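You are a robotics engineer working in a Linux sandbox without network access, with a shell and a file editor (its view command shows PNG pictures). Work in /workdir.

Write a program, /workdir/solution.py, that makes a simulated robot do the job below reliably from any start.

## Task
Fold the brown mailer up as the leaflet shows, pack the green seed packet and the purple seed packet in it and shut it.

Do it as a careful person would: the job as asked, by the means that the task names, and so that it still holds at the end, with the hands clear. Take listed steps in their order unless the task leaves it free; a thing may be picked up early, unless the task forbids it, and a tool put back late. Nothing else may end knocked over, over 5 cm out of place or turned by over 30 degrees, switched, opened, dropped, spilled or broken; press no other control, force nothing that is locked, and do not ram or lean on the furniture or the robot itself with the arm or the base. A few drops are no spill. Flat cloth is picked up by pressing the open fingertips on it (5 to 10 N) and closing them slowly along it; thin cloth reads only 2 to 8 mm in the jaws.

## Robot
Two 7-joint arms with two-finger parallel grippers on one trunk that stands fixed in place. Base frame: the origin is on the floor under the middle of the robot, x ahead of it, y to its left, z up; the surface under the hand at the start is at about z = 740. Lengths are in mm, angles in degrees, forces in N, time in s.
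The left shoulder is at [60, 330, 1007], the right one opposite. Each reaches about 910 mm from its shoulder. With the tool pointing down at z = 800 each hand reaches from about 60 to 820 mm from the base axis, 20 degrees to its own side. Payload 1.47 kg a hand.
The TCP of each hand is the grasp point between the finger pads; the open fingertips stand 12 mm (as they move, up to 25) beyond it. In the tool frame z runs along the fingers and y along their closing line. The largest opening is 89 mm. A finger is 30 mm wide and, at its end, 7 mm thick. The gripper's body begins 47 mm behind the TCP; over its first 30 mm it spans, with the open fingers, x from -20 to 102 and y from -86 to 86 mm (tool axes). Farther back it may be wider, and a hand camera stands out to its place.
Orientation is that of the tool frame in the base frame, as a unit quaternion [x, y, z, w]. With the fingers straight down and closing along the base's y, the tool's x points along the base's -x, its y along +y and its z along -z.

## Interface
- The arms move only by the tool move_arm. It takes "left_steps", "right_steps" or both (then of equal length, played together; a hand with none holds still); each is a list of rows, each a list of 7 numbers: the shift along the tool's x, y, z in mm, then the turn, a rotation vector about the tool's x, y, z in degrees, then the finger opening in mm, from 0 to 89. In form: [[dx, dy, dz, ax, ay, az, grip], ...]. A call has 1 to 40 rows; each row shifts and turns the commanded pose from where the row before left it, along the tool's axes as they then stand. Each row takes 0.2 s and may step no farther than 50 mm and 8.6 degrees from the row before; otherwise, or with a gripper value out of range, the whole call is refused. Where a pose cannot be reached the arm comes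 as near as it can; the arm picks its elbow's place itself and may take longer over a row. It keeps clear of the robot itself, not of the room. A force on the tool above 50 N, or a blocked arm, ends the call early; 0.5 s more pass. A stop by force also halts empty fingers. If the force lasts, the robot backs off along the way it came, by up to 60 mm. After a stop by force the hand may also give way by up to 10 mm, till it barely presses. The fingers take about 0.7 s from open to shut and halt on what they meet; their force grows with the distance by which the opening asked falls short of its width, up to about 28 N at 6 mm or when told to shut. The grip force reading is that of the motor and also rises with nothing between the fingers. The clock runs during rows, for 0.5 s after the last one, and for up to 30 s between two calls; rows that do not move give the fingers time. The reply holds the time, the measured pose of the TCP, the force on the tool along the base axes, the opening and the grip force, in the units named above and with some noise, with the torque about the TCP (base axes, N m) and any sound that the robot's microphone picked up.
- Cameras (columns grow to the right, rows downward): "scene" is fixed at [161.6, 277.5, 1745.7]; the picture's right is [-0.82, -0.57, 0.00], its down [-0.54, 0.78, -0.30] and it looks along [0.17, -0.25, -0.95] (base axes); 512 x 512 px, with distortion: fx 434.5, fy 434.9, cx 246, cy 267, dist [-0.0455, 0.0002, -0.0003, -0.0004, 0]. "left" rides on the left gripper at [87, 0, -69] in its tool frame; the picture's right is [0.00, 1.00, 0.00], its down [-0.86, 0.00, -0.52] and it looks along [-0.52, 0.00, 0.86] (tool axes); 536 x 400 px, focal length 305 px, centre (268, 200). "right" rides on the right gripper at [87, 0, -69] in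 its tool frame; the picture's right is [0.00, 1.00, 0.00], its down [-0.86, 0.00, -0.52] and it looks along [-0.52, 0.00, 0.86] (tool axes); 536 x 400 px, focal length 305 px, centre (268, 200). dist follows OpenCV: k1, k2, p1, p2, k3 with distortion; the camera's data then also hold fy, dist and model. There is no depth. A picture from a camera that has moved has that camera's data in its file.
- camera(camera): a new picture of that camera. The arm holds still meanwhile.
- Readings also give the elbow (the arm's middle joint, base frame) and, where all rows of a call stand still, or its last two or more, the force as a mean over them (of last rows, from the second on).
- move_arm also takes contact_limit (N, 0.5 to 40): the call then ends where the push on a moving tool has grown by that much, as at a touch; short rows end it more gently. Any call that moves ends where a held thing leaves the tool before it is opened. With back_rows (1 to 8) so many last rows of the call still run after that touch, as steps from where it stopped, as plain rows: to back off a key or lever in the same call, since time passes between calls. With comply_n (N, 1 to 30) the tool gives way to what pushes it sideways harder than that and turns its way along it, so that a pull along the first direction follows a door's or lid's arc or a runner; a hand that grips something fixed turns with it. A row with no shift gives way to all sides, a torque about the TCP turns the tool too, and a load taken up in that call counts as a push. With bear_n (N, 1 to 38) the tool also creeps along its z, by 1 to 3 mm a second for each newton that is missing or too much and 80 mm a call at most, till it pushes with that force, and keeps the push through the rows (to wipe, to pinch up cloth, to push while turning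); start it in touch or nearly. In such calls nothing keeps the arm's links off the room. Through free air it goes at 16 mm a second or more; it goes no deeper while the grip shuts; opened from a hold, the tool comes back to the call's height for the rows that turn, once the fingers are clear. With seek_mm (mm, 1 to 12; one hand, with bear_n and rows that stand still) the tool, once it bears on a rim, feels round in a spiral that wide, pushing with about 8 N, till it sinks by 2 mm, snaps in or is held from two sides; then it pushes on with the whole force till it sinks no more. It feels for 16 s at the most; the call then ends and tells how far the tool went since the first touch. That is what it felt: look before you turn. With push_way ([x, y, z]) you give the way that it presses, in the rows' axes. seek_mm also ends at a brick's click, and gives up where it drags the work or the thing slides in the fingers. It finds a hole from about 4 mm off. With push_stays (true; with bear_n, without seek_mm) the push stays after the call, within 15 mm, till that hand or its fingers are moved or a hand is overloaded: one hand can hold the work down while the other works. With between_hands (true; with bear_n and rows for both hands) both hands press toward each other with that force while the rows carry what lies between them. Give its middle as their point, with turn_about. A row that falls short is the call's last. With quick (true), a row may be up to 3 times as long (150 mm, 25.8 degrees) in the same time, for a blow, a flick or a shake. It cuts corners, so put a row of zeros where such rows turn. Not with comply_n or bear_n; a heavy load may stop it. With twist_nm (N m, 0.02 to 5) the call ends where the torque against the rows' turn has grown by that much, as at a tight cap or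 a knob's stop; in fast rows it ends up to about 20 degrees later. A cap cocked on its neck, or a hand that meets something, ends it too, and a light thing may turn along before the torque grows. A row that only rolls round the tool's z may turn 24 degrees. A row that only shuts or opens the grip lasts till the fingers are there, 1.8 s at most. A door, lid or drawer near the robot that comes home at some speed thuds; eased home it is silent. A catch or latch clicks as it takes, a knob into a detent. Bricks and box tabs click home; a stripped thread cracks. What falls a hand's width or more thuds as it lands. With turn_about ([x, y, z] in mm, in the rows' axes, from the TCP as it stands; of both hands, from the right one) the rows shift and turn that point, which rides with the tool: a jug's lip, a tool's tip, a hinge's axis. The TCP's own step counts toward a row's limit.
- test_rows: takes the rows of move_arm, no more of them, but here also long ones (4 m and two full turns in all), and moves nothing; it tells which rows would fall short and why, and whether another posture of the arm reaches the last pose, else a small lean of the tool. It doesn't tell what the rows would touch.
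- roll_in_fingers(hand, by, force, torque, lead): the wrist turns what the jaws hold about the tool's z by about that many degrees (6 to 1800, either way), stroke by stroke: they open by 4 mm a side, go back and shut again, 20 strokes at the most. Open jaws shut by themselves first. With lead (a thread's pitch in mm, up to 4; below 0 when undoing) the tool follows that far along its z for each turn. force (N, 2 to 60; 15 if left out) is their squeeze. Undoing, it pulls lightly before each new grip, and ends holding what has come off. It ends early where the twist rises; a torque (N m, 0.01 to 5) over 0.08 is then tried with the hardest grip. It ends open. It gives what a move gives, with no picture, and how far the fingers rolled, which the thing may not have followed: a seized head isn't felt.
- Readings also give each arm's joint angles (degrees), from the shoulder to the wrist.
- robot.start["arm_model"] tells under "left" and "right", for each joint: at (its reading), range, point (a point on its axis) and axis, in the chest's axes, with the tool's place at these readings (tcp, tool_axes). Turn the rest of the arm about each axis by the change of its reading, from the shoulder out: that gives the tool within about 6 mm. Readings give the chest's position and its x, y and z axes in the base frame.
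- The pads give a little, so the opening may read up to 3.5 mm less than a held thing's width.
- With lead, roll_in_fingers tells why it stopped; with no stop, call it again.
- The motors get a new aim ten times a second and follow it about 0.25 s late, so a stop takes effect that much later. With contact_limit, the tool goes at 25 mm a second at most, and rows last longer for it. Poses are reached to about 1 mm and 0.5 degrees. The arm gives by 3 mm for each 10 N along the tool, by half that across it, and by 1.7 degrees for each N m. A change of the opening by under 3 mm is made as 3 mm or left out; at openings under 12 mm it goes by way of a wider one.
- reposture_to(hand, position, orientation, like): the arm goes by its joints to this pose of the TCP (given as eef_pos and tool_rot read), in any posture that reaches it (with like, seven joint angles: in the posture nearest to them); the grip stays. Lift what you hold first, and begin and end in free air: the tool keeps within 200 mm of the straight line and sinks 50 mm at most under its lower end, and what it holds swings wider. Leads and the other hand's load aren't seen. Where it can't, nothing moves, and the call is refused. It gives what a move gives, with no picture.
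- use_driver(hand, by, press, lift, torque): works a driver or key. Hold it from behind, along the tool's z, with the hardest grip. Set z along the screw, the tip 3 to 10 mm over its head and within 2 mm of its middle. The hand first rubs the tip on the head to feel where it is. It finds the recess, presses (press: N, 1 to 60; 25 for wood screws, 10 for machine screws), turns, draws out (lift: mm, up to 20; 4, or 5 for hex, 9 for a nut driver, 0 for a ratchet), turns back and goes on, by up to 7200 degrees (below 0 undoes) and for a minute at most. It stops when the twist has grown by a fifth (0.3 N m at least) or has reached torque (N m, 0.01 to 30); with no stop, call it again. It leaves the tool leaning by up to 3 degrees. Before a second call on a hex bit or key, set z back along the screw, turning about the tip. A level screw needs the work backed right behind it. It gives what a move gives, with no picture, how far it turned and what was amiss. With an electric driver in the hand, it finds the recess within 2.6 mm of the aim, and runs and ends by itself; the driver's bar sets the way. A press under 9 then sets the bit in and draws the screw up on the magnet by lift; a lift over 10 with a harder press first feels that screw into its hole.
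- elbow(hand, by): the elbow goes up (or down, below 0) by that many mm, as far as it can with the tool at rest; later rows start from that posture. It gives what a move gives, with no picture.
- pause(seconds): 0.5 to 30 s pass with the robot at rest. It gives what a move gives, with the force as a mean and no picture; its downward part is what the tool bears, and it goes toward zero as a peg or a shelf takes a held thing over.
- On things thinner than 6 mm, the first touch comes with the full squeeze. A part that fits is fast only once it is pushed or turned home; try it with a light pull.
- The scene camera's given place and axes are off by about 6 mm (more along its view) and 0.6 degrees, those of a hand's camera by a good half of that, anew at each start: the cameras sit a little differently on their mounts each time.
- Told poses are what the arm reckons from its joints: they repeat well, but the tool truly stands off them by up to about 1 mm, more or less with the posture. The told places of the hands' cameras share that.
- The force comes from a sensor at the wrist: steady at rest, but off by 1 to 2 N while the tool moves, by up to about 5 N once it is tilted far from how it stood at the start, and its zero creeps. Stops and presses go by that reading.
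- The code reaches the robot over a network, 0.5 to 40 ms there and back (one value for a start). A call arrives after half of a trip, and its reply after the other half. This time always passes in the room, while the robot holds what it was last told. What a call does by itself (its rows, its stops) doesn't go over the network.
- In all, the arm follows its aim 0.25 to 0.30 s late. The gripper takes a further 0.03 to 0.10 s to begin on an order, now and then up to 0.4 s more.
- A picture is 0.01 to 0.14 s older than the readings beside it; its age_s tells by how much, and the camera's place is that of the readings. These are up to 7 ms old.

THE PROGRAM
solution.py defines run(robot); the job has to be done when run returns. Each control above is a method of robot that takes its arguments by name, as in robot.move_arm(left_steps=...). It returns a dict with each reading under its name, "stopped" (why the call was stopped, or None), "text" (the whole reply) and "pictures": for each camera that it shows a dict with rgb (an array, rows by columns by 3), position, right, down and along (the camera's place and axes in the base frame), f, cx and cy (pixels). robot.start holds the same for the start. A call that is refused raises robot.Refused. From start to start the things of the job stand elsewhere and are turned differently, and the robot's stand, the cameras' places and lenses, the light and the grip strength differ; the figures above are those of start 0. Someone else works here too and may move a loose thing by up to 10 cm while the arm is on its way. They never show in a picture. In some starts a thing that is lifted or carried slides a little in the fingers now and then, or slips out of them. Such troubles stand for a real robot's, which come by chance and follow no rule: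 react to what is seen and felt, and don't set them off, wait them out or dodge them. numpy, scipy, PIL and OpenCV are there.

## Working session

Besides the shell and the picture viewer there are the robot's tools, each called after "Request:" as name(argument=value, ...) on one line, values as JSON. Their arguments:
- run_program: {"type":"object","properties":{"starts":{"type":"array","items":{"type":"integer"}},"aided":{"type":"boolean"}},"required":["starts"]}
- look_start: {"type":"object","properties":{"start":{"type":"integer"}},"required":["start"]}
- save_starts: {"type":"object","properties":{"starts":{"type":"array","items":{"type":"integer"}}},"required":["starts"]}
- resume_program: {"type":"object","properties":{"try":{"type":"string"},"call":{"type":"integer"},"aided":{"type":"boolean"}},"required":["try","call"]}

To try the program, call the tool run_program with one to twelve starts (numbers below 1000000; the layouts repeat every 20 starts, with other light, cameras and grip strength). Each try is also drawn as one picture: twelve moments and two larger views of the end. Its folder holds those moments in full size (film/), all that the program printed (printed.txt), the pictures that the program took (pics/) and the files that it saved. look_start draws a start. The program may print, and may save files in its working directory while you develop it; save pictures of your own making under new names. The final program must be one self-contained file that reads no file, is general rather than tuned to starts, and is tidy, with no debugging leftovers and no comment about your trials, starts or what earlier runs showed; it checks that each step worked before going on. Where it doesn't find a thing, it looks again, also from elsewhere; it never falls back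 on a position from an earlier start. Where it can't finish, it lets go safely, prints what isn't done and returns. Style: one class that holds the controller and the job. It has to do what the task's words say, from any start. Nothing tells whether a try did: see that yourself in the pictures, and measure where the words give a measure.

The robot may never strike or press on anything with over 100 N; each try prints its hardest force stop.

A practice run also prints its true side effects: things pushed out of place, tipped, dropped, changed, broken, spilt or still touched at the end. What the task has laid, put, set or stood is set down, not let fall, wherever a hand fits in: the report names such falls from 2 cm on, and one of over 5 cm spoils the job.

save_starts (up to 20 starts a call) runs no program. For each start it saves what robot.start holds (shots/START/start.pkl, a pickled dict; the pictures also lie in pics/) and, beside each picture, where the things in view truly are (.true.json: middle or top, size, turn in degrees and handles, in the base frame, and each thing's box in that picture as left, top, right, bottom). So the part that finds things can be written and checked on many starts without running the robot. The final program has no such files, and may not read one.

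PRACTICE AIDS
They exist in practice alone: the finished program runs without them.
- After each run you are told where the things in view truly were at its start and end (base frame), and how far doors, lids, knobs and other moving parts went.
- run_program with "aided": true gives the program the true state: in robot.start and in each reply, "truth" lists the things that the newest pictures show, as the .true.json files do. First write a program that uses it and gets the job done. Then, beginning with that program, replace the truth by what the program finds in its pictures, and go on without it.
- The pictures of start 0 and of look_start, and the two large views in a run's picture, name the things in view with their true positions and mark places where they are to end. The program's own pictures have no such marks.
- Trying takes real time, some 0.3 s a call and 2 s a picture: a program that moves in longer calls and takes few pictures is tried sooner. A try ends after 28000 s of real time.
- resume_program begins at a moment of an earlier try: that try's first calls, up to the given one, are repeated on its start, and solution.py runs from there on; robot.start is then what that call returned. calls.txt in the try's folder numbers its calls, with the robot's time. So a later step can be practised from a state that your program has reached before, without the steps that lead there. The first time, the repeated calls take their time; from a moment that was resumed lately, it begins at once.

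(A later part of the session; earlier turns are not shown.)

View /workdir/pics/all0.png

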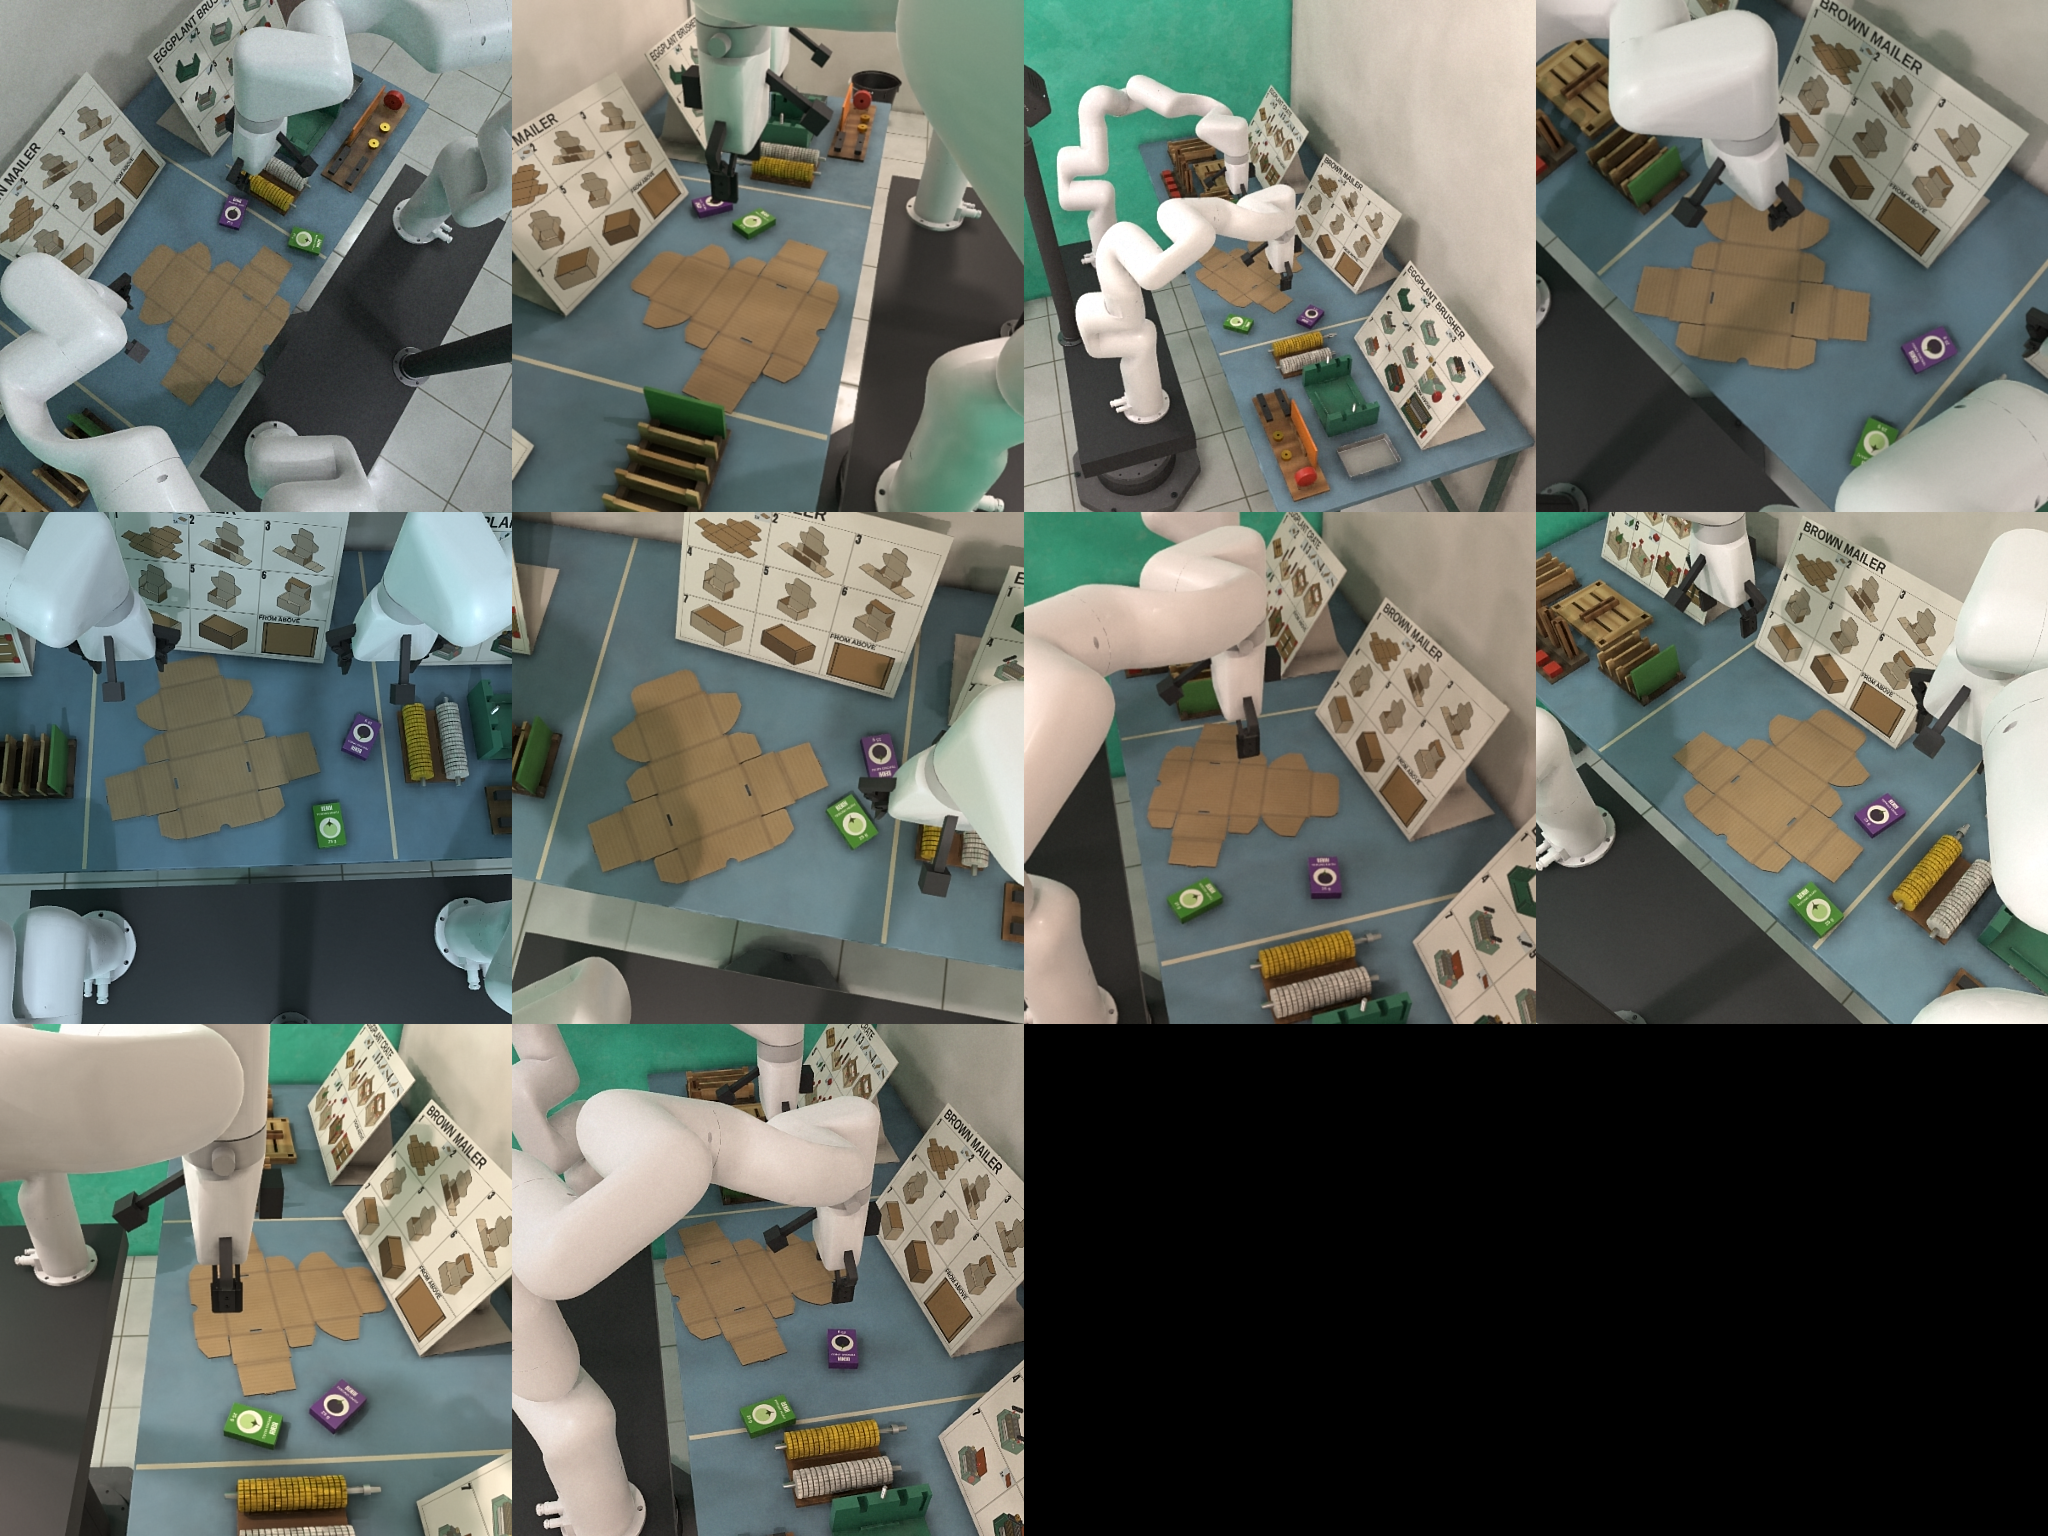

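View /workdir/pics/all1.png

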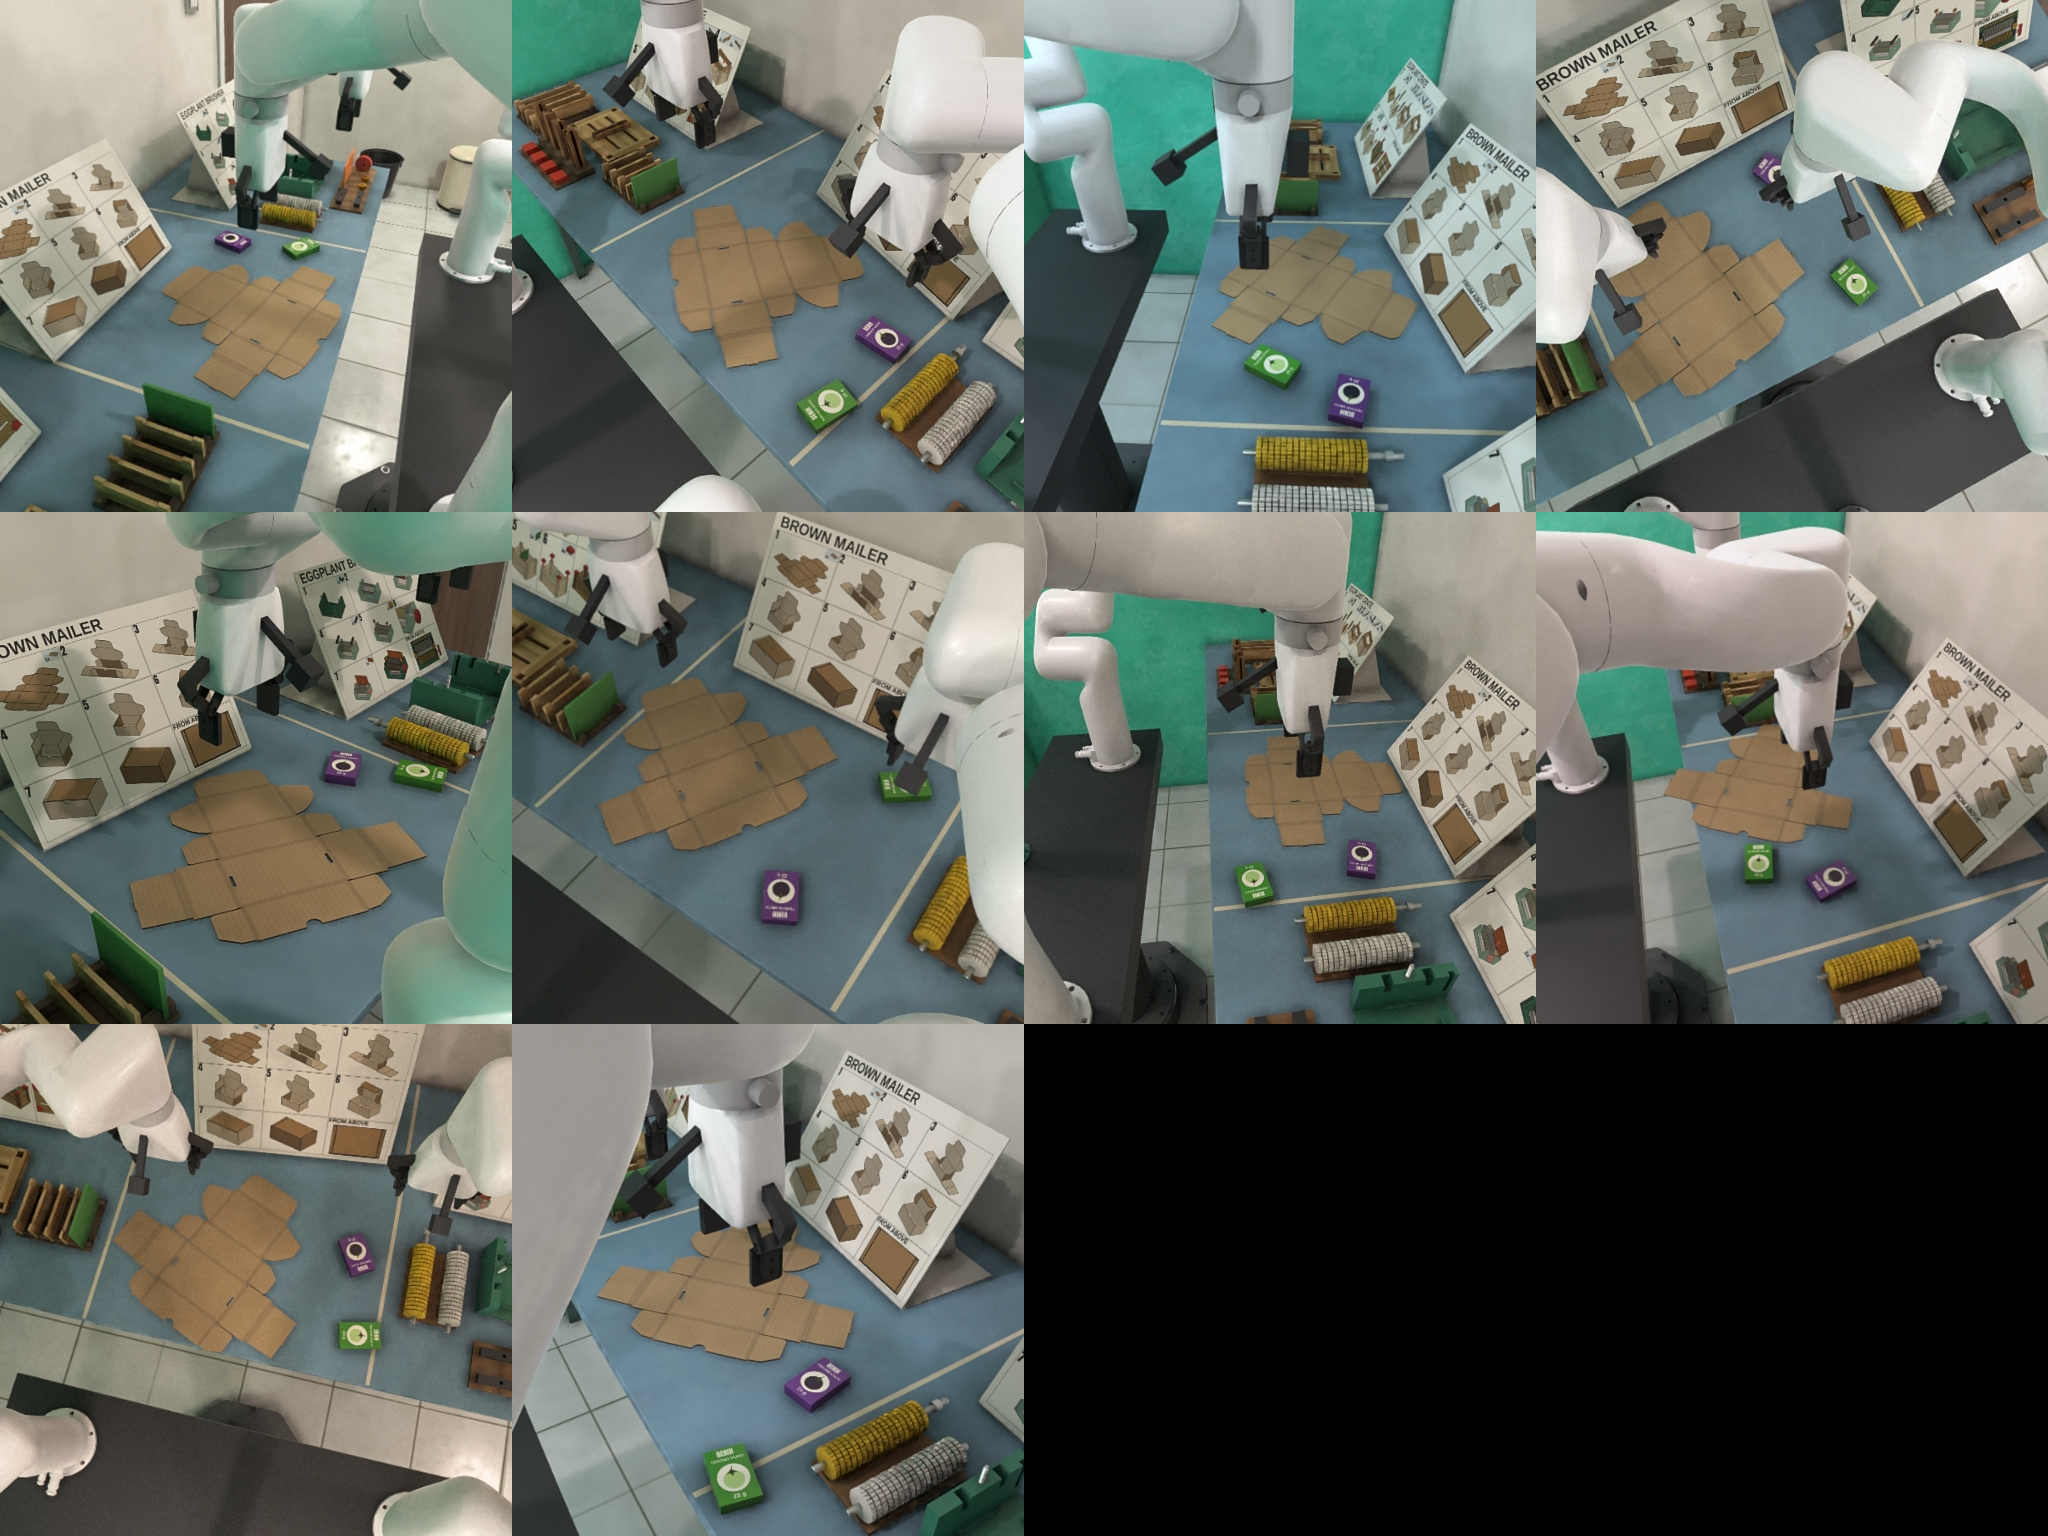

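```bash
cd /workdir && python3 -c "
import json,glob,pickle
for s in range(20):
    for c in ['scene','left','right']:
        for t in json.load(open(f'shots/{s}/pics/000_{c}.true.json'))['things']:
            if 'leaflet' in t['name']: print(s,c,t)
names={}
for s in range(20):
    for c in ['scene','left','right']:
        for t in json.load(open(f'shots/{s}/pics/000_{c}.true.json'))['things']:
            names.setdefault(t['name'],(s,c,t))
import numpy as np
for k,(s,c,t) in sorted(names.items()):
    if 'mailer' not in k: print(k); continue
    m=None
    for cc in ['scene','left','right']:
        for u in json.load(open(f'shots/{s}/pics/000_{cc}.true.json'))['things']:
            if u['name']=='brown mailer': m=u
    a=np.radians(m['yaw']+90);R=np.array([[np.cos(a),np.sin(a),0],[-np.sin(a),np.cos(a),0],[0,0,1]])
    f=lambda p:np.round(R@(np.array(p)-m['centre']),1)
    print(k,s,{a:(f(b) if a in('centre','pivot','top') else [f(h) for h in b] if a=='handles' else np.round(R@b,2) if a=='axis' else b) for a,b in t.items() if a not in ('box','name','moves')})
"
```

```text
3 scene {'name': 'brusher leaflet', 'centre': [694.0, -593.0, 873.0], 'size': [420.0, 193.0, 265.0], 'yaw': -90.0, 'tilt': 0, 'foot_top_z': [740.0, 1005.0], 'box': [488, 349, 515, 381]}
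3 left {'name': 'brusher leaflet', 'centre': [694.0, -593.0, 873.0], 'size': [420.0, 193.0, 265.0], 'yaw': -90.0, 'tilt': 0, 'foot_top_z': [740.0, 1005.0], 'box': [0, 226, 53, 307]}
3 right {'name': 'brusher leaflet', 'centre': [694.0, -593.0, 873.0], 'size': [420.0, 193.0, 265.0], 'yaw': -90.0, 'tilt': 0, 'foot_top_z': [740.0, 1005.0], 'box': [0, 191, 279, 400]}
brown mailer 0 {'centre': array([0., 0., 0.]), 'size': [156.0, 98.0, 3.0], 'yaw': -91.0, 'tilt': 0, 'foot_top_z': [740.0, 743.0]}
brown mailer back wall 0 {'centre': array([80. ,  0.4,  0. ]), 'axis': array([-0., -1.,  0.]), 'pivot': array([49. , -0.1,  0. ]), 'now': -0.0, 'shut_open': [90.0, 0.0]}
brown mailer front wall 3 {'centre': array([-78.8,   0.4,   0. ]), 'axis': array([-0.,  1.,  0.]), 'pivot': array([-48.8,   0.9,   0. ]), 'now': 0.0, 'shut_open': [90.0, 0.0]}
brown mailer inside 0 {'top': array([4. , 0.1, 2. ]), 'size': [112.0, 71.0], 'yaw': -91.0}
brown mailer left back ear 0 {'centre': array([78.3, 96.4,  0. ]), 'handles': [array([ 74.1, 112.3,   0. ])], 'axis': array([ 1., -0.,  0.]), 'pivot': array([80.7, 75.4,  0. ]), 'now': 0.0, 'shut_open': [90.0, 0.0]}
brown mailer left front ear 1 {'centre': array([-77.7,  95.9,   0. ]), 'handles': [array([-74.7, 111.8,   0. ])], 'axis': array([1., 0., 0.]), 'pivot': array([-80.8,  75. ,   0. ]), 'now': -0.0, 'shut_open': [90.0, 0.0]}
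brown mailer left inner wall 0 {'centre': array([-1.00e-01,  1.76e+02,  0.00e+00]), 'handles': [array([  0.5, 199. ,   0. ])], 'axis': array([ 1., -0.,  0.]), 'pivot': array([  0.5, 146. ,   0. ]), 'now': -0.0, 'shut_open': [90.0, 0.0]}
brown mailer left lid wing 0 {'centre': array([157.5,  89.8,   0. ]), 'handles': [array([167.1, 110.9,   0. ])], 'axis': array([ 1., -0.,  0.]), 'pivot': array([155.8,  67.7,   0. ]), 'now': 0.0, 'shut_open': [90.0, 0.0]}
brown mailer left outer wall 0 {'centre': array([1.00e-01, 1.09e+02, 0.00e+00]), 'axis': array([ 1., -0.,  0.]), 'pivot': array([ 0.6, 79. ,  0. ]), 'now': -0.0, 'shut_open': [90.0, 0.0]}
brown mailer left wall top 0 {'centre': array([  0.5, 143. ,   0. ]), 'axis': array([ 1., -0.,  0.]), 'pivot': array([  0.6, 140. ,   0. ]), 'now': -0.0, 'shut_open': [90.0, 0.0]}
brown mailer lid 0 {'centre': array([158. ,   0.8,   0. ]), 'axis': array([-0., -1.,  0.]), 'pivot': array([ 1.1e+02, -1.0e-01,  0.0e+00]), 'now': -0.0, 'shut_open': [90.0, 0.0]}
brown mailer right back ear 1 {'centre': array([ 78.7, -95.7,   0. ]), 'handles': [array([  74.7, -111.8,    0. ])], 'axis': array([-1., -0.,  0.]), 'pivot': array([ 80.8, -75. ,   0. ]), 'now': 0.0, 'shut_open': [90.0, 0.0]}
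brown mailer right front ear 5 {'centre': array([-77.9, -96.4,   0. ]), 'handles': [array([ -74.4, -111.5,    0. ])], 'axis': array([-1.,  0.,  0.]), 'pivot': array([-79.9, -75.1,   0. ]), 'now': -0.0, 'shut_open': [90.0, 0.0]}
brown mailer right inner wall 0 {'centre': array([ 1.00e-01, -1.75e+02,  0.00e+00]), 'handles': [array([   0.5, -198. ,    0. ])], 'axis': array([-1.,  0.,  0.]), 'pivot': array([   0.5, -146. ,    0. ]), 'now': -0.0, 'shut_open': [90.0, 0.0]}
brown mailer right lid wing 1 {'centre': array([157.8, -88.5,   0. ]), 'handles': [array([ 167.1, -110.1,    0. ])], 'axis': array([-1., -0.,  0.]), 'pivot': array([156.5, -66.4,   0. ]), 'now': 0.0, 'shut_open': [90.0, 0.0]}
brown mailer right outer wall 1 {'centre': array([   0.8, -108.9,    0. ]), 'axis': array([-1., -0.,  0.]), 'pivot': array([  0.9, -78.3,   0. ]), 'now': -0.0, 'shut_open': [90.0, 0.0]}
brown mailer right wall top 0 {'centre': array([   0.5, -142. ,    0. ]), 'axis': array([-1.,  0.,  0.]), 'pivot': array([   0.4, -139. ,    0. ]), 'now': -0.0, 'shut_open': [90.0, 0.0]}
brown mailer tuck flap 4 {'centre': array([231.,  -0.,   0.]), 'handles': [array([ 2.505e+02, -1.000e-01,  0.000e+00])], 'axis': array([ 0., -1.,  0.]), 'pivot': array([204.4,  -0.5,   0. ]), 'now': -0.0, 'shut_open': [90.0, 0.0]}
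brusher frame
brusher leaflet
corner post
divider
drive brush
post holder
roller rest
seed packet
short brush
short slat
short slat holder
```

```bash
mkdir -p /workdir/dev && cd /workdir && cat > dev/lib0.py <<'EOF'
import numpy as np, cv2
from scipy.spatial.transform import Rotation as Rot, Slerp

DOWN = np.array([[-1., 0, 0], [0, 1, 0], [0, 0, -1]])
def Rx(a): return Rot.from_euler('x', a, degrees=True).as_matrix()
def Ry(a): return Rot.from_euler('y', a, degrees=True).as_matrix()
def Rz(a): return Rot.from_euler('z', a, degrees=True).as_matrix()
def V(*a): return np.array(a, float)

class Ctl:
    def __init__(s, robot):
        s.r = robot
        s.last = robot.start
        s.grip = {h: float(np.clip(s.last[h + '_width'], 0, 89)) for h in ('left', 'right')}
        s.cmd = {}
        s.sync()
    def pose(s, h):
        return V(*s.last[h + '_eef_pos']), Rot.from_quat(s.last[h + '_tool_rot']).as_matrix()
    def sync(s):
        for h in ('left', 'right'):
            s.cmd[h] = s.pose(h)
    def rows(s, h, p, R, g, n):
        p0, R0 = s.pose(h)
        sl = Slerp([0, 1], Rot.from_matrix([R0, R]))
        out = []; pp, RR = p0, R0
        for i in range(1, n + 1):
            pi = p0 + (p - p0) * i / n; Ri = sl(i / n).as_matrix()
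            out.append([*map(float, RR.T @ (pi - pp)), *map(float, Rot.from_matrix(RR.T @ Ri).as_rotvec(degrees=True)), float(g)])
            pp, RR = pi, Ri
        return out
    def go(s, step=35, **kw):
        tg = {h: kw.pop(h) for h in ('left', 'right') if h in kw}
        n = 1
        for h, (p, R, g) in tg.items():
            p0, R0 = s.pose(h)
            n = max(n, int(np.ceil(np.linalg.norm(p - p0) / step)), int(np.ceil(np.degrees(Rot.from_matrix(R0.T @ R).magnitude()) / 7)))
        a = {h + '_steps': s.rows(h, p, R, g, n) for h, (p, R, g) in tg.items()}
        s.last = s.r.move_arm(**a, **kw)
        for h, (p, R, g) in tg.items():
            q, Q = s.pose(h)
            print(h, 'to', np.round(p, 1), 'err', np.round(q - p, 1), round(np.degrees(Rot.from_matrix(Q.T @ R).magnitude()), 1), 'F', s.last[h + '_wrist_force'], 'w', s.last[h + '_width'], s.last['stopped'], list(s.last['pictures']))
        return s.last
    def cam(s, c):
        s.last = s.r.camera(camera=c)
        return s.last['pictures'][c]
EOF
cat > dev/e1.py <<'EOF'
def run(robot):
    c = Ctl(robot)
    # leaflet
    R = Ry(-20) @ DOWN
    c.go(right=(V(400, -200, 1050), DOWN, 89), left=(V(430, 300, 1050), DOWN, 89))
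    print(c.last['text'])
    c.go(left=(V(530, 110, 1000), R, 89)); c.cam('left')
    for y in (230, 110, -10):
        c.go(left=(V(610, y, 975), R, 89)); c.cam('left')
        c.go(left=(V(560, y, 900), R, 89)); c.cam('left')
    c.go(left=(V(450, 143, 1000), DOWN, 89))
    R = Ry(31) @ DOWN
    c.go(left=(V(380, 143, 1000), R, 89)); c.cam('left')
    c.go(left=(V(330, 143, 850), R, 89)); c.cam('left')
    c.go(left=(V(330, 250, 830), R, 89)); c.cam('left')
    c.go(left=(V(470, 143, 850), R, 89)); c.cam('left')
    c.cam('scene')
    print(c.last['text'])
EOF
cat dev/lib0.py dev/e1.py > solution.py
```

```text
(no output)
```

Request:
run_program(starts=[7])

```text
start 7: the program crashed; ended at 3 s after 3 calls; force stops 0; side effects: none; picture: runs/002_start7/film.png
truly, at the start (base frame, mm): brown mailer middle [341.0, 143.0, 741.0], turned -88.0 degrees; seed packet middle [246.0, -74.0, 749.0], turned -6.0 degrees; brown mailer inside top [345.0, 143.0, 743.0], turned -88.0 degrees; seed packet middle [463.0, -40.0, 749.0], turned -101.0 degrees; drive brush middle [436.0, -173.0, 769.0], turned -90.0 degrees; brown mailer left back ear middle [416.0, 242.0, 741.0], turned to 0.0 degrees (shut 90.0, open 0.0); brown mailer left lid wing middle [495.0, 238.0, 741.0], turned to 0.0 degrees (shut 90.0, open 0.0); brown mailer left wall top middle [336.0, 286.0, 741.0], turned to -0.0 degrees (shut 90.0, open 0.0); brown mailer left inner wall middle [335.0, 319.0, 741.0], turned to -0.0 degrees (shut 90.0, open 0.0); brown mailer left outer wall middle [337.0, 252.0, 741.0], turned to -0.0 degrees (shut 90.0, open 0.0); short brush middle [420.0, -241.0, 769.0], turned -90.0 degrees; divider middle [395.0, 511.0, 789.0], turned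 0.0 degrees; roller rest middle [420.0, -206.0, 747.0], turned -90.0 degrees; brown mailer back wall middle [421.0, 146.0, 741.0], turned to -0.0 degrees (shut 90.0, open 0.0); brown mailer lid middle [499.0, 149.0, 741.0], turned to -0.0 degrees (shut 90.0, open 0.0); brown mailer right inner wall middle [348.0, -33.0, 741.0], turned to -0.0 degrees (shut 90.0, open 0.0)
truly, at the end (base frame, mm): brown mailer middle [341.0, 143.0, 741.0], turned -88.0 degrees; seed packet middle [246.0, -74.0, 749.0], turned -6.0 degrees; brown mailer inside top [345.0, 143.0, 743.0], turned -88.0 degrees; seed packet middle [463.0, -40.0, 749.0], turned -101.0 degrees; brown mailer lid middle [499.0, 149.0, 741.0], turned to -0.0 degrees (shut 90.0, open 0.0); brown mailer right lid wing middle [502.0, 60.0, 741.0], turned to 0.0 degrees (shut 90.0, open 0.0); brown mailer tuck flap middle [573.0, 152.0, 741.0], turned to -0.0 degrees (shut 90.0, open 0.0); mailer leaflet middle [716.0, 238.0, 873.0], turned -92.0 degrees; brown mailer back wall middle [421.0, 146.0, 741.0], turned to -0.0 degrees (shut 90.0, open 0.0); drive brush middle [436.0, -173.0, 769.0], turned -90.0 degrees; short brush middle [420.0, -241.0, 769.0], turned -90.0 degrees; brown mailer right back ear middle [423.0, 50.0, 741.0], turned to 0.0 degrees (shut 90.0, open 0.0); brown mailer left lid wing middle [495.0, 238.0, 741.0], turned to 0.0 degrees (shut 90.0, open 0.0); roller rest middle [420.0, -206.0, 747.0], turned -90.0 degrees; brown mailer left back ear middle [416.0, 242.0, 741.0], turned to 0.0 degrees (shut 90.0, open 0.0); brown mailer right outer wall middle [345.0, 34.0, 741.0], turned to -0.0 degrees (shut 90.0, open 0.0)
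truly, parts that move: brown mailer left back ear turns from 90 (shut) to 0 (open) degrees: 0 at the start, 0 to 0 on the way, 0 at the end; brown mailer left lid wing turns from 90 (shut) to 0 (open) degrees: 0 at the start, 0 to 0 on the way, 0 at the end; brown mailer left wall top turns from 90 (shut) to 0 (open) degrees: -0 at the start, -0 to -0 on the way, -0 at the end; brown mailer left inner wall turns from 90 (shut) to 0 (open) degrees: -0 at the start, -0 to -0 on the way, -0 at the end; brown mailer left outer wall turns from 90 (shut) to 0 (open) degrees: -0 at the start, -0 to -0 on the way, -0 at the end; brown mailer back wall turns from 90 (shut) to 0 (open) degrees: -0 at the start, -0 to -0 on the way, -0 at the end; brown mailer lid turns from 90 (shut) to 0 (open) degrees: -0 at the start, -0 to -0 on the way, -0 at the end; brown mailer right inner wall turns from 90 (shut) to 0 (open) degrees: -0 at the start, -0 to -0 on the way, -0 at the end
left to [ 430.  300. 1050.] err [0. 0. 0.] 0.1 F [-0.3, 0.4, -0.1] w 88.9 None []
right to [ 400. -200. 1050.] err [-0.5 -0.4 -1.1] 0.3 F [-0.2, 0.0, 0.3] w 88.9 None []
time_s: 1.2
left_eef_pos: [430.0, 300.0, 1050.0]
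left_tool_rot: [0.0, 1.0, 0.0, 0.001]
left_wrist_force: [-0.3, 0.4, -0.1]
left_wrist_torque: [-0.05, -0.05, 0.01]
left_width: 88.9
left_finger_force: 0.1
left_joint angles: [70.2, -37.2, -49.1, 122.7, -27.4, 84.4, -149.5]
left_elbow: [47.0, 484.1, 1261.0]
right_eef_pos: [399.5, -200.4, 1048.9]
right_tool_rot: [0.0, 1.0, 0.002, 0.001]
right_wrist_force: [-0.2, 0.0, 0.3]
right_wrist_torque: [-0.01, -0.06, -0.01]
right_width: 88.9
right_finger_force: 0.0
right_joint angles: [39.4, -23.6, -15.3, 125.7, -6.1, 77.1, -153.3]
right_elbow: [14.2, -386.0, 1295.9]
left joints allow a turn about the tool's z of: [70.0, -350.0]
right joints allow a turn about the tool's z of: [360.0, -90.0]
chest position: [0.1, -0.0, 1007.1]
chest axes: [[1.0, 0.0, 0.0], [0.0, 1.0, 0.0], [0.0, 0.0, 1.0]]
left to [ 530.  110. 1000.] err [-0.1  0.5 -0.6] 0.2 F [-0.6, 0.7, 0.3] w 88.9 None []
Traceback (most recent call last):
  File "solution.py", line 54, in run
    c.go(left=(V(610, y, 975), R, 89)); c.cam('left')
    ~~~~^^^^^^^^^^^^^^^^^^^^^^^^^^^^^^
  File "solution.py", line 35, in go
    p0, R0 = s.pose(h)
             ~~~~~~^^^
  File "solution.py", line 18, in pose
    return V(*s.last[h + '_eef_pos']), Rot.from_quat(s.last[h + '_tool_rot']).as_matrix()
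              ~~~~~~^^^^^^^^^^^^^^^^
KeyError: 'left_eef_pos'
```

```bash
cd /workdir && python3 - <<'EOF'
s=open('dev/lib0.py').read()
s=s.replace("""        s.last = s.r.camera(camera=c)
        return s.last['pictures'][c]""","""        return s.r.camera(camera=c)['pictures'][c]""")
open('dev/lib0.py','w').write(s)
EOF
cat > dev/e1.py <<'EOF'
def run(robot):
    c = Ctl(robot)
    R = Ry(-20) @ DOWN
    c.go(right=(V(400, -200, 1050), DOWN, 89), left=(V(430, 300, 1050), DOWN, 89))
    c.go(left=(V(560, 238, 1000), R, 89)); c.cam('left')
    for y in (370, 238, 106):
        c.go(left=(V(680, y, 965), R, 89)); c.cam('left')
        c.go(left=(V(630, y, 890), R, 89)); c.cam('left')
    c.go(left=(V(450, 143, 1000), DOWN, 89))
    R = Ry(31) @ DOWN
    c.go(left=(V(400, 143, 1000), R, 89)); c.cam('left')
    c.go(left=(V(350, 143, 850), R, 89)); c.cam('left')
    c.go(left=(V(350, 250, 830), R, 89)); c.cam('left')
    c.go(left=(V(530, 143, 850), R, 89)); c.cam('left')
    r = robot.camera(camera='scene')
    print(r['text'], list(r))
EOF
cat dev/lib0.py dev/e1.py > solution.py
```

```text
(no output)
```

Request:
run_program(starts=[7])

```text
start 7: the program ran to its end; ended at 19 s after 25 calls; force stops 0; side effects: none; picture: runs/003_start7/film.png
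truly, at the start (base frame, mm): brown mailer middle [341.0, 143.0, 741.0], turned -88.0 degrees; seed packet middle [246.0, -74.0, 749.0], turned -6.0 degrees; brown mailer inside top [345.0, 143.0, 743.0], turned -88.0 degrees; seed packet middle [463.0, -40.0, 749.0], turned -101.0 degrees; drive brush middle [436.0, -173.0, 769.0], turned -90.0 degrees; brown mailer left back ear middle [416.0, 242.0, 741.0], turned to 0.0 degrees (shut 90.0, open 0.0); brown mailer left lid wing middle [495.0, 238.0, 741.0], turned to 0.0 degrees (shut 90.0, open 0.0); brown mailer left wall top middle [336.0, 286.0, 741.0], turned to -0.0 degrees (shut 90.0, open 0.0); brown mailer left inner wall middle [335.0, 319.0, 741.0], turned to -0.0 degrees (shut 90.0, open 0.0); brown mailer left outer wall middle [337.0, 252.0, 741.0], turned to -0.0 degrees (shut 90.0, open 0.0); short brush middle [420.0, -241.0, 769.0], turned -90.0 degrees; divider middle [395.0, 511.0, 789.0], turned 0.0 degrees; roller rest middle [420.0, -206.0, 747.0], turned -90.0 degrees; brown mailer back wall middle [421.0, 146.0, 741.0], turned to -0.0 degrees (shut 90.0, open 0.0); brown mailer lid middle [499.0, 149.0, 741.0], turned to -0.0 degrees (shut 90.0, open 0.0); brown mailer right inner wall middle [348.0, -33.0, 741.0], turned to -0.0 degrees (shut 90.0, open 0.0)
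truly, at the end (base frame, mm): brown mailer middle [341.0, 143.0, 741.0], turned -88.0 degrees; seed packet middle [246.0, -74.0, 749.0], turned -6.0 degrees; brown mailer inside top [345.0, 143.0, 743.0], turned -88.0 degrees; seed packet middle [463.0, -40.0, 749.0], turned -101.0 degrees; brown mailer lid middle [499.0, 149.0, 741.0], turned to -0.0 degrees (shut 90.0, open 0.0); brown mailer tuck flap middle [573.0, 152.0, 741.0], turned to -0.0 degrees (shut 90.0, open 0.0); brown mailer right lid wing middle [502.0, 60.0, 741.0], turned to 0.0 degrees (shut 90.0, open 0.0); brown mailer left lid wing middle [495.0, 238.0, 741.0], turned to 0.0 degrees (shut 90.0, open 0.0); brown mailer back wall middle [421.0, 146.0, 741.0], turned to -0.0 degrees (shut 90.0, open 0.0); brown mailer right back ear middle [423.0, 50.0, 741.0], turned to 0.0 degrees (shut 90.0, open 0.0); brown mailer left back ear middle [416.0, 242.0, 741.0], turned to 0.0 degrees (shut 90.0, open 0.0); mailer leaflet middle [716.0, 238.0, 873.0], turned -92.0 degrees; brown mailer right outer wall middle [345.0, 34.0, 741.0], turned to -0.0 degrees (shut 90.0, open 0.0); brown mailer left outer wall middle [337.0, 252.0, 741.0], turned to -0.0 degrees (shut 90.0, open 0.0); brown mailer right wall top middle [347.0, 0.0, 741.0], turned to -0.0 degrees (shut 90.0, open 0.0); brown mailer left wall top middle [336.0, 286.0, 741.0], turned to -0.0 degrees (shut 90.0, open 0.0)
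truly, parts that move: brown mailer left back ear turns from 90 (shut) to 0 (open) degrees: 0 at the start, 0 to 0 on the way, 0 at the end; brown mailer left lid wing turns from 90 (shut) to 0 (open) degrees: 0 at the start, 0 to 0 on the way, 0 at the end; brown mailer left wall top turns from 90 (shut) to 0 (open) degrees: -0 at the start, -0 to -0 on the way, -0 at the end; brown mailer left inner wall turns from 90 (shut) to 0 (open) degrees: -0 at the start, -0 to -0 on the way, -0 at the end; brown mailer left outer wall turns from 90 (shut) to 0 (open) degrees: -0 at the start, -0 to -0 on the way, -0 at the end; brown mailer back wall turns from 90 (shut) to 0 (open) degrees: -0 at the start, -0 to -0 on the way, -0 at the end; brown mailer lid turns from 90 (shut) to 0 (open) degrees: -0 at the start, -0 to -0 on the way, -0 at the end; brown mailer right inner wall turns from 90 (shut) to 0 (open) degrees: -0 at the start, -0 to -0 on the way, -0 at the end
left to [ 430.  300. 1050.] err [-0.2  0.1 -0.4] 0.1 F [0.1, 0.3, -0.1] w 88.9 None []
right to [ 400. -200. 1050.] err [-0.4 -0.4 -0.2] 0.3 F [-0.3, 0.1, 0.1] w 88.9 None []
left to [ 560.  238. 1000.] err [-0.2  0.9 -0.3] 0.3 F [-0.2, 1.0, 0.5] w 88.9 None []
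left to [680. 370. 965.] err [ 0.7 -0.9  1.2] 0.2 F [-0.4, 0.7, 0.6] w 88.9 None []
left to [630. 370. 890.] err [-0.3 -0.3  0.1] 0.4 F [-0.2, 1.0, 0.1] w 88.9 None []
left to [680. 238. 965.] err [ 1.3  1.1 -1.1] 0.2 F [-0.3, 0.9, 0.1] w 88.9 None []
left to [630. 238. 890.] err [-0.9 -1.   1. ] 0.1 F [-0.5, 0.8, 0.2] w 88.9 None []
left to [680. 106. 965.] err [ 0.3  1.1 -0.7] 0.2 F [-0.2, 1.1, 0.3] w 88.9 None []
left to [630. 106. 890.] err [-0.2 -1.2  0. ] 0.4 F [-0.4, 0.7, 0.4] w 88.9 None []
left to [ 450.  143. 1000.] err [0.8 0.8 0. ] 0.3 F [0.0, -0.1, -0.1] w 88.9 None []
left to [ 400.  143. 1000.] err [-0.4 -1.1  1.2] 0.2 F [1.0, -1.4, -0.5] w 88.9 None []
left to [350. 143. 850.] err [-0.1  1.7 -0.5] 0.5 F [0.8, -0.9, -0.4] w 88.9 None []
left to [350. 250. 830.] err [ 0.7  0.2 -0.2] 0.5 F [0.8, -0.8, -0.4] w 88.9 None []
left to [530. 143. 850.] err [-0.2 -1.1 -0.7] 0.1 F [1.2, -0.9, -0.9] w 88.9 None []
taken ['stopped', 'text', 'taken', 'pictures']
```

```bash
cd /workdir && ls runs/003_start7 runs/003_start7/pics runs/003_start7/film; cat runs/003_start7/calls.txt | head -8; python3 -c "
from PIL import Image
import glob
f=sorted(glob.glob('runs/003_start7/pics/*left.png'))
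print(f)
f=f[-11:]
W=Image.new('RGB',(536*3,400*2))
for i,k in enumerate([1,3,5,2,4,6]):
    W.paste(Image.open(f[k]).rotate(180),(536*(i%3),400*(i//3)))
W.save('pics/leaf.png')
W=Image.new('RGB',(536*3,400*2))
for i,k in enumerate([0,7,8,9,10]):
    W.paste(Image.open(f[k]).rotate(180),(536*(i%3),400*(i//3)))
W.save('pics/blank.png')
"
```

```text
runs/003_start7:
calls.txt
film
film.png
pics
printed.txt
solution.py

runs/003_start7/film:
00_0s.png
01_0s.png
02_6s.png
03_6s.png
04_11s.png
05_11s.png
06_16s.png
07_16s.png
08_19s.png
09_19s.png
10_19s.png
11_19s.png

runs/003_start7/pics:
000_left.json
000_left.png
000_right.json
000_right.png
000_scene.json
000_scene.png
003_left.json
003_left.png
005_left.json
005_left.png
008_left.json
008_left.png
010_left.json
010_left.png
012_left.json
012_left.png
014_left.json
014_left.png
017_left.json
017_left.png
020_left.json
020_left.png
023_left.json
023_left.png
025_left.json
025_left.png
027_left.json
027_left.png
028_scene.json
028_scene.png
1 1.2 s move_arm
2 2.7 s move_arm
3 2.7 s camera
4 4.5 s move_arm
5 4.5 s camera
6 5.6 s move_arm
7 5.6 s camera
8 7.2 s move_arm
['runs/003_start7/pics/000_left.png', 'runs/003_start7/pics/003_left.png', 'runs/003_start7/pics/005_left.png', 'runs/003_start7/pics/008_left.png', 'runs/003_start7/pics/010_left.png', 'runs/003_start7/pics/012_left.png', 'runs/003_start7/pics/014_left.png', 'runs/003_start7/pics/017_left.png', 'runs/003_start7/pics/020_left.png', 'runs/003_start7/pics/023_left.png', 'runs/003_start7/pics/025_left.png', 'runs/003_start7/pics/027_left.png']
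```

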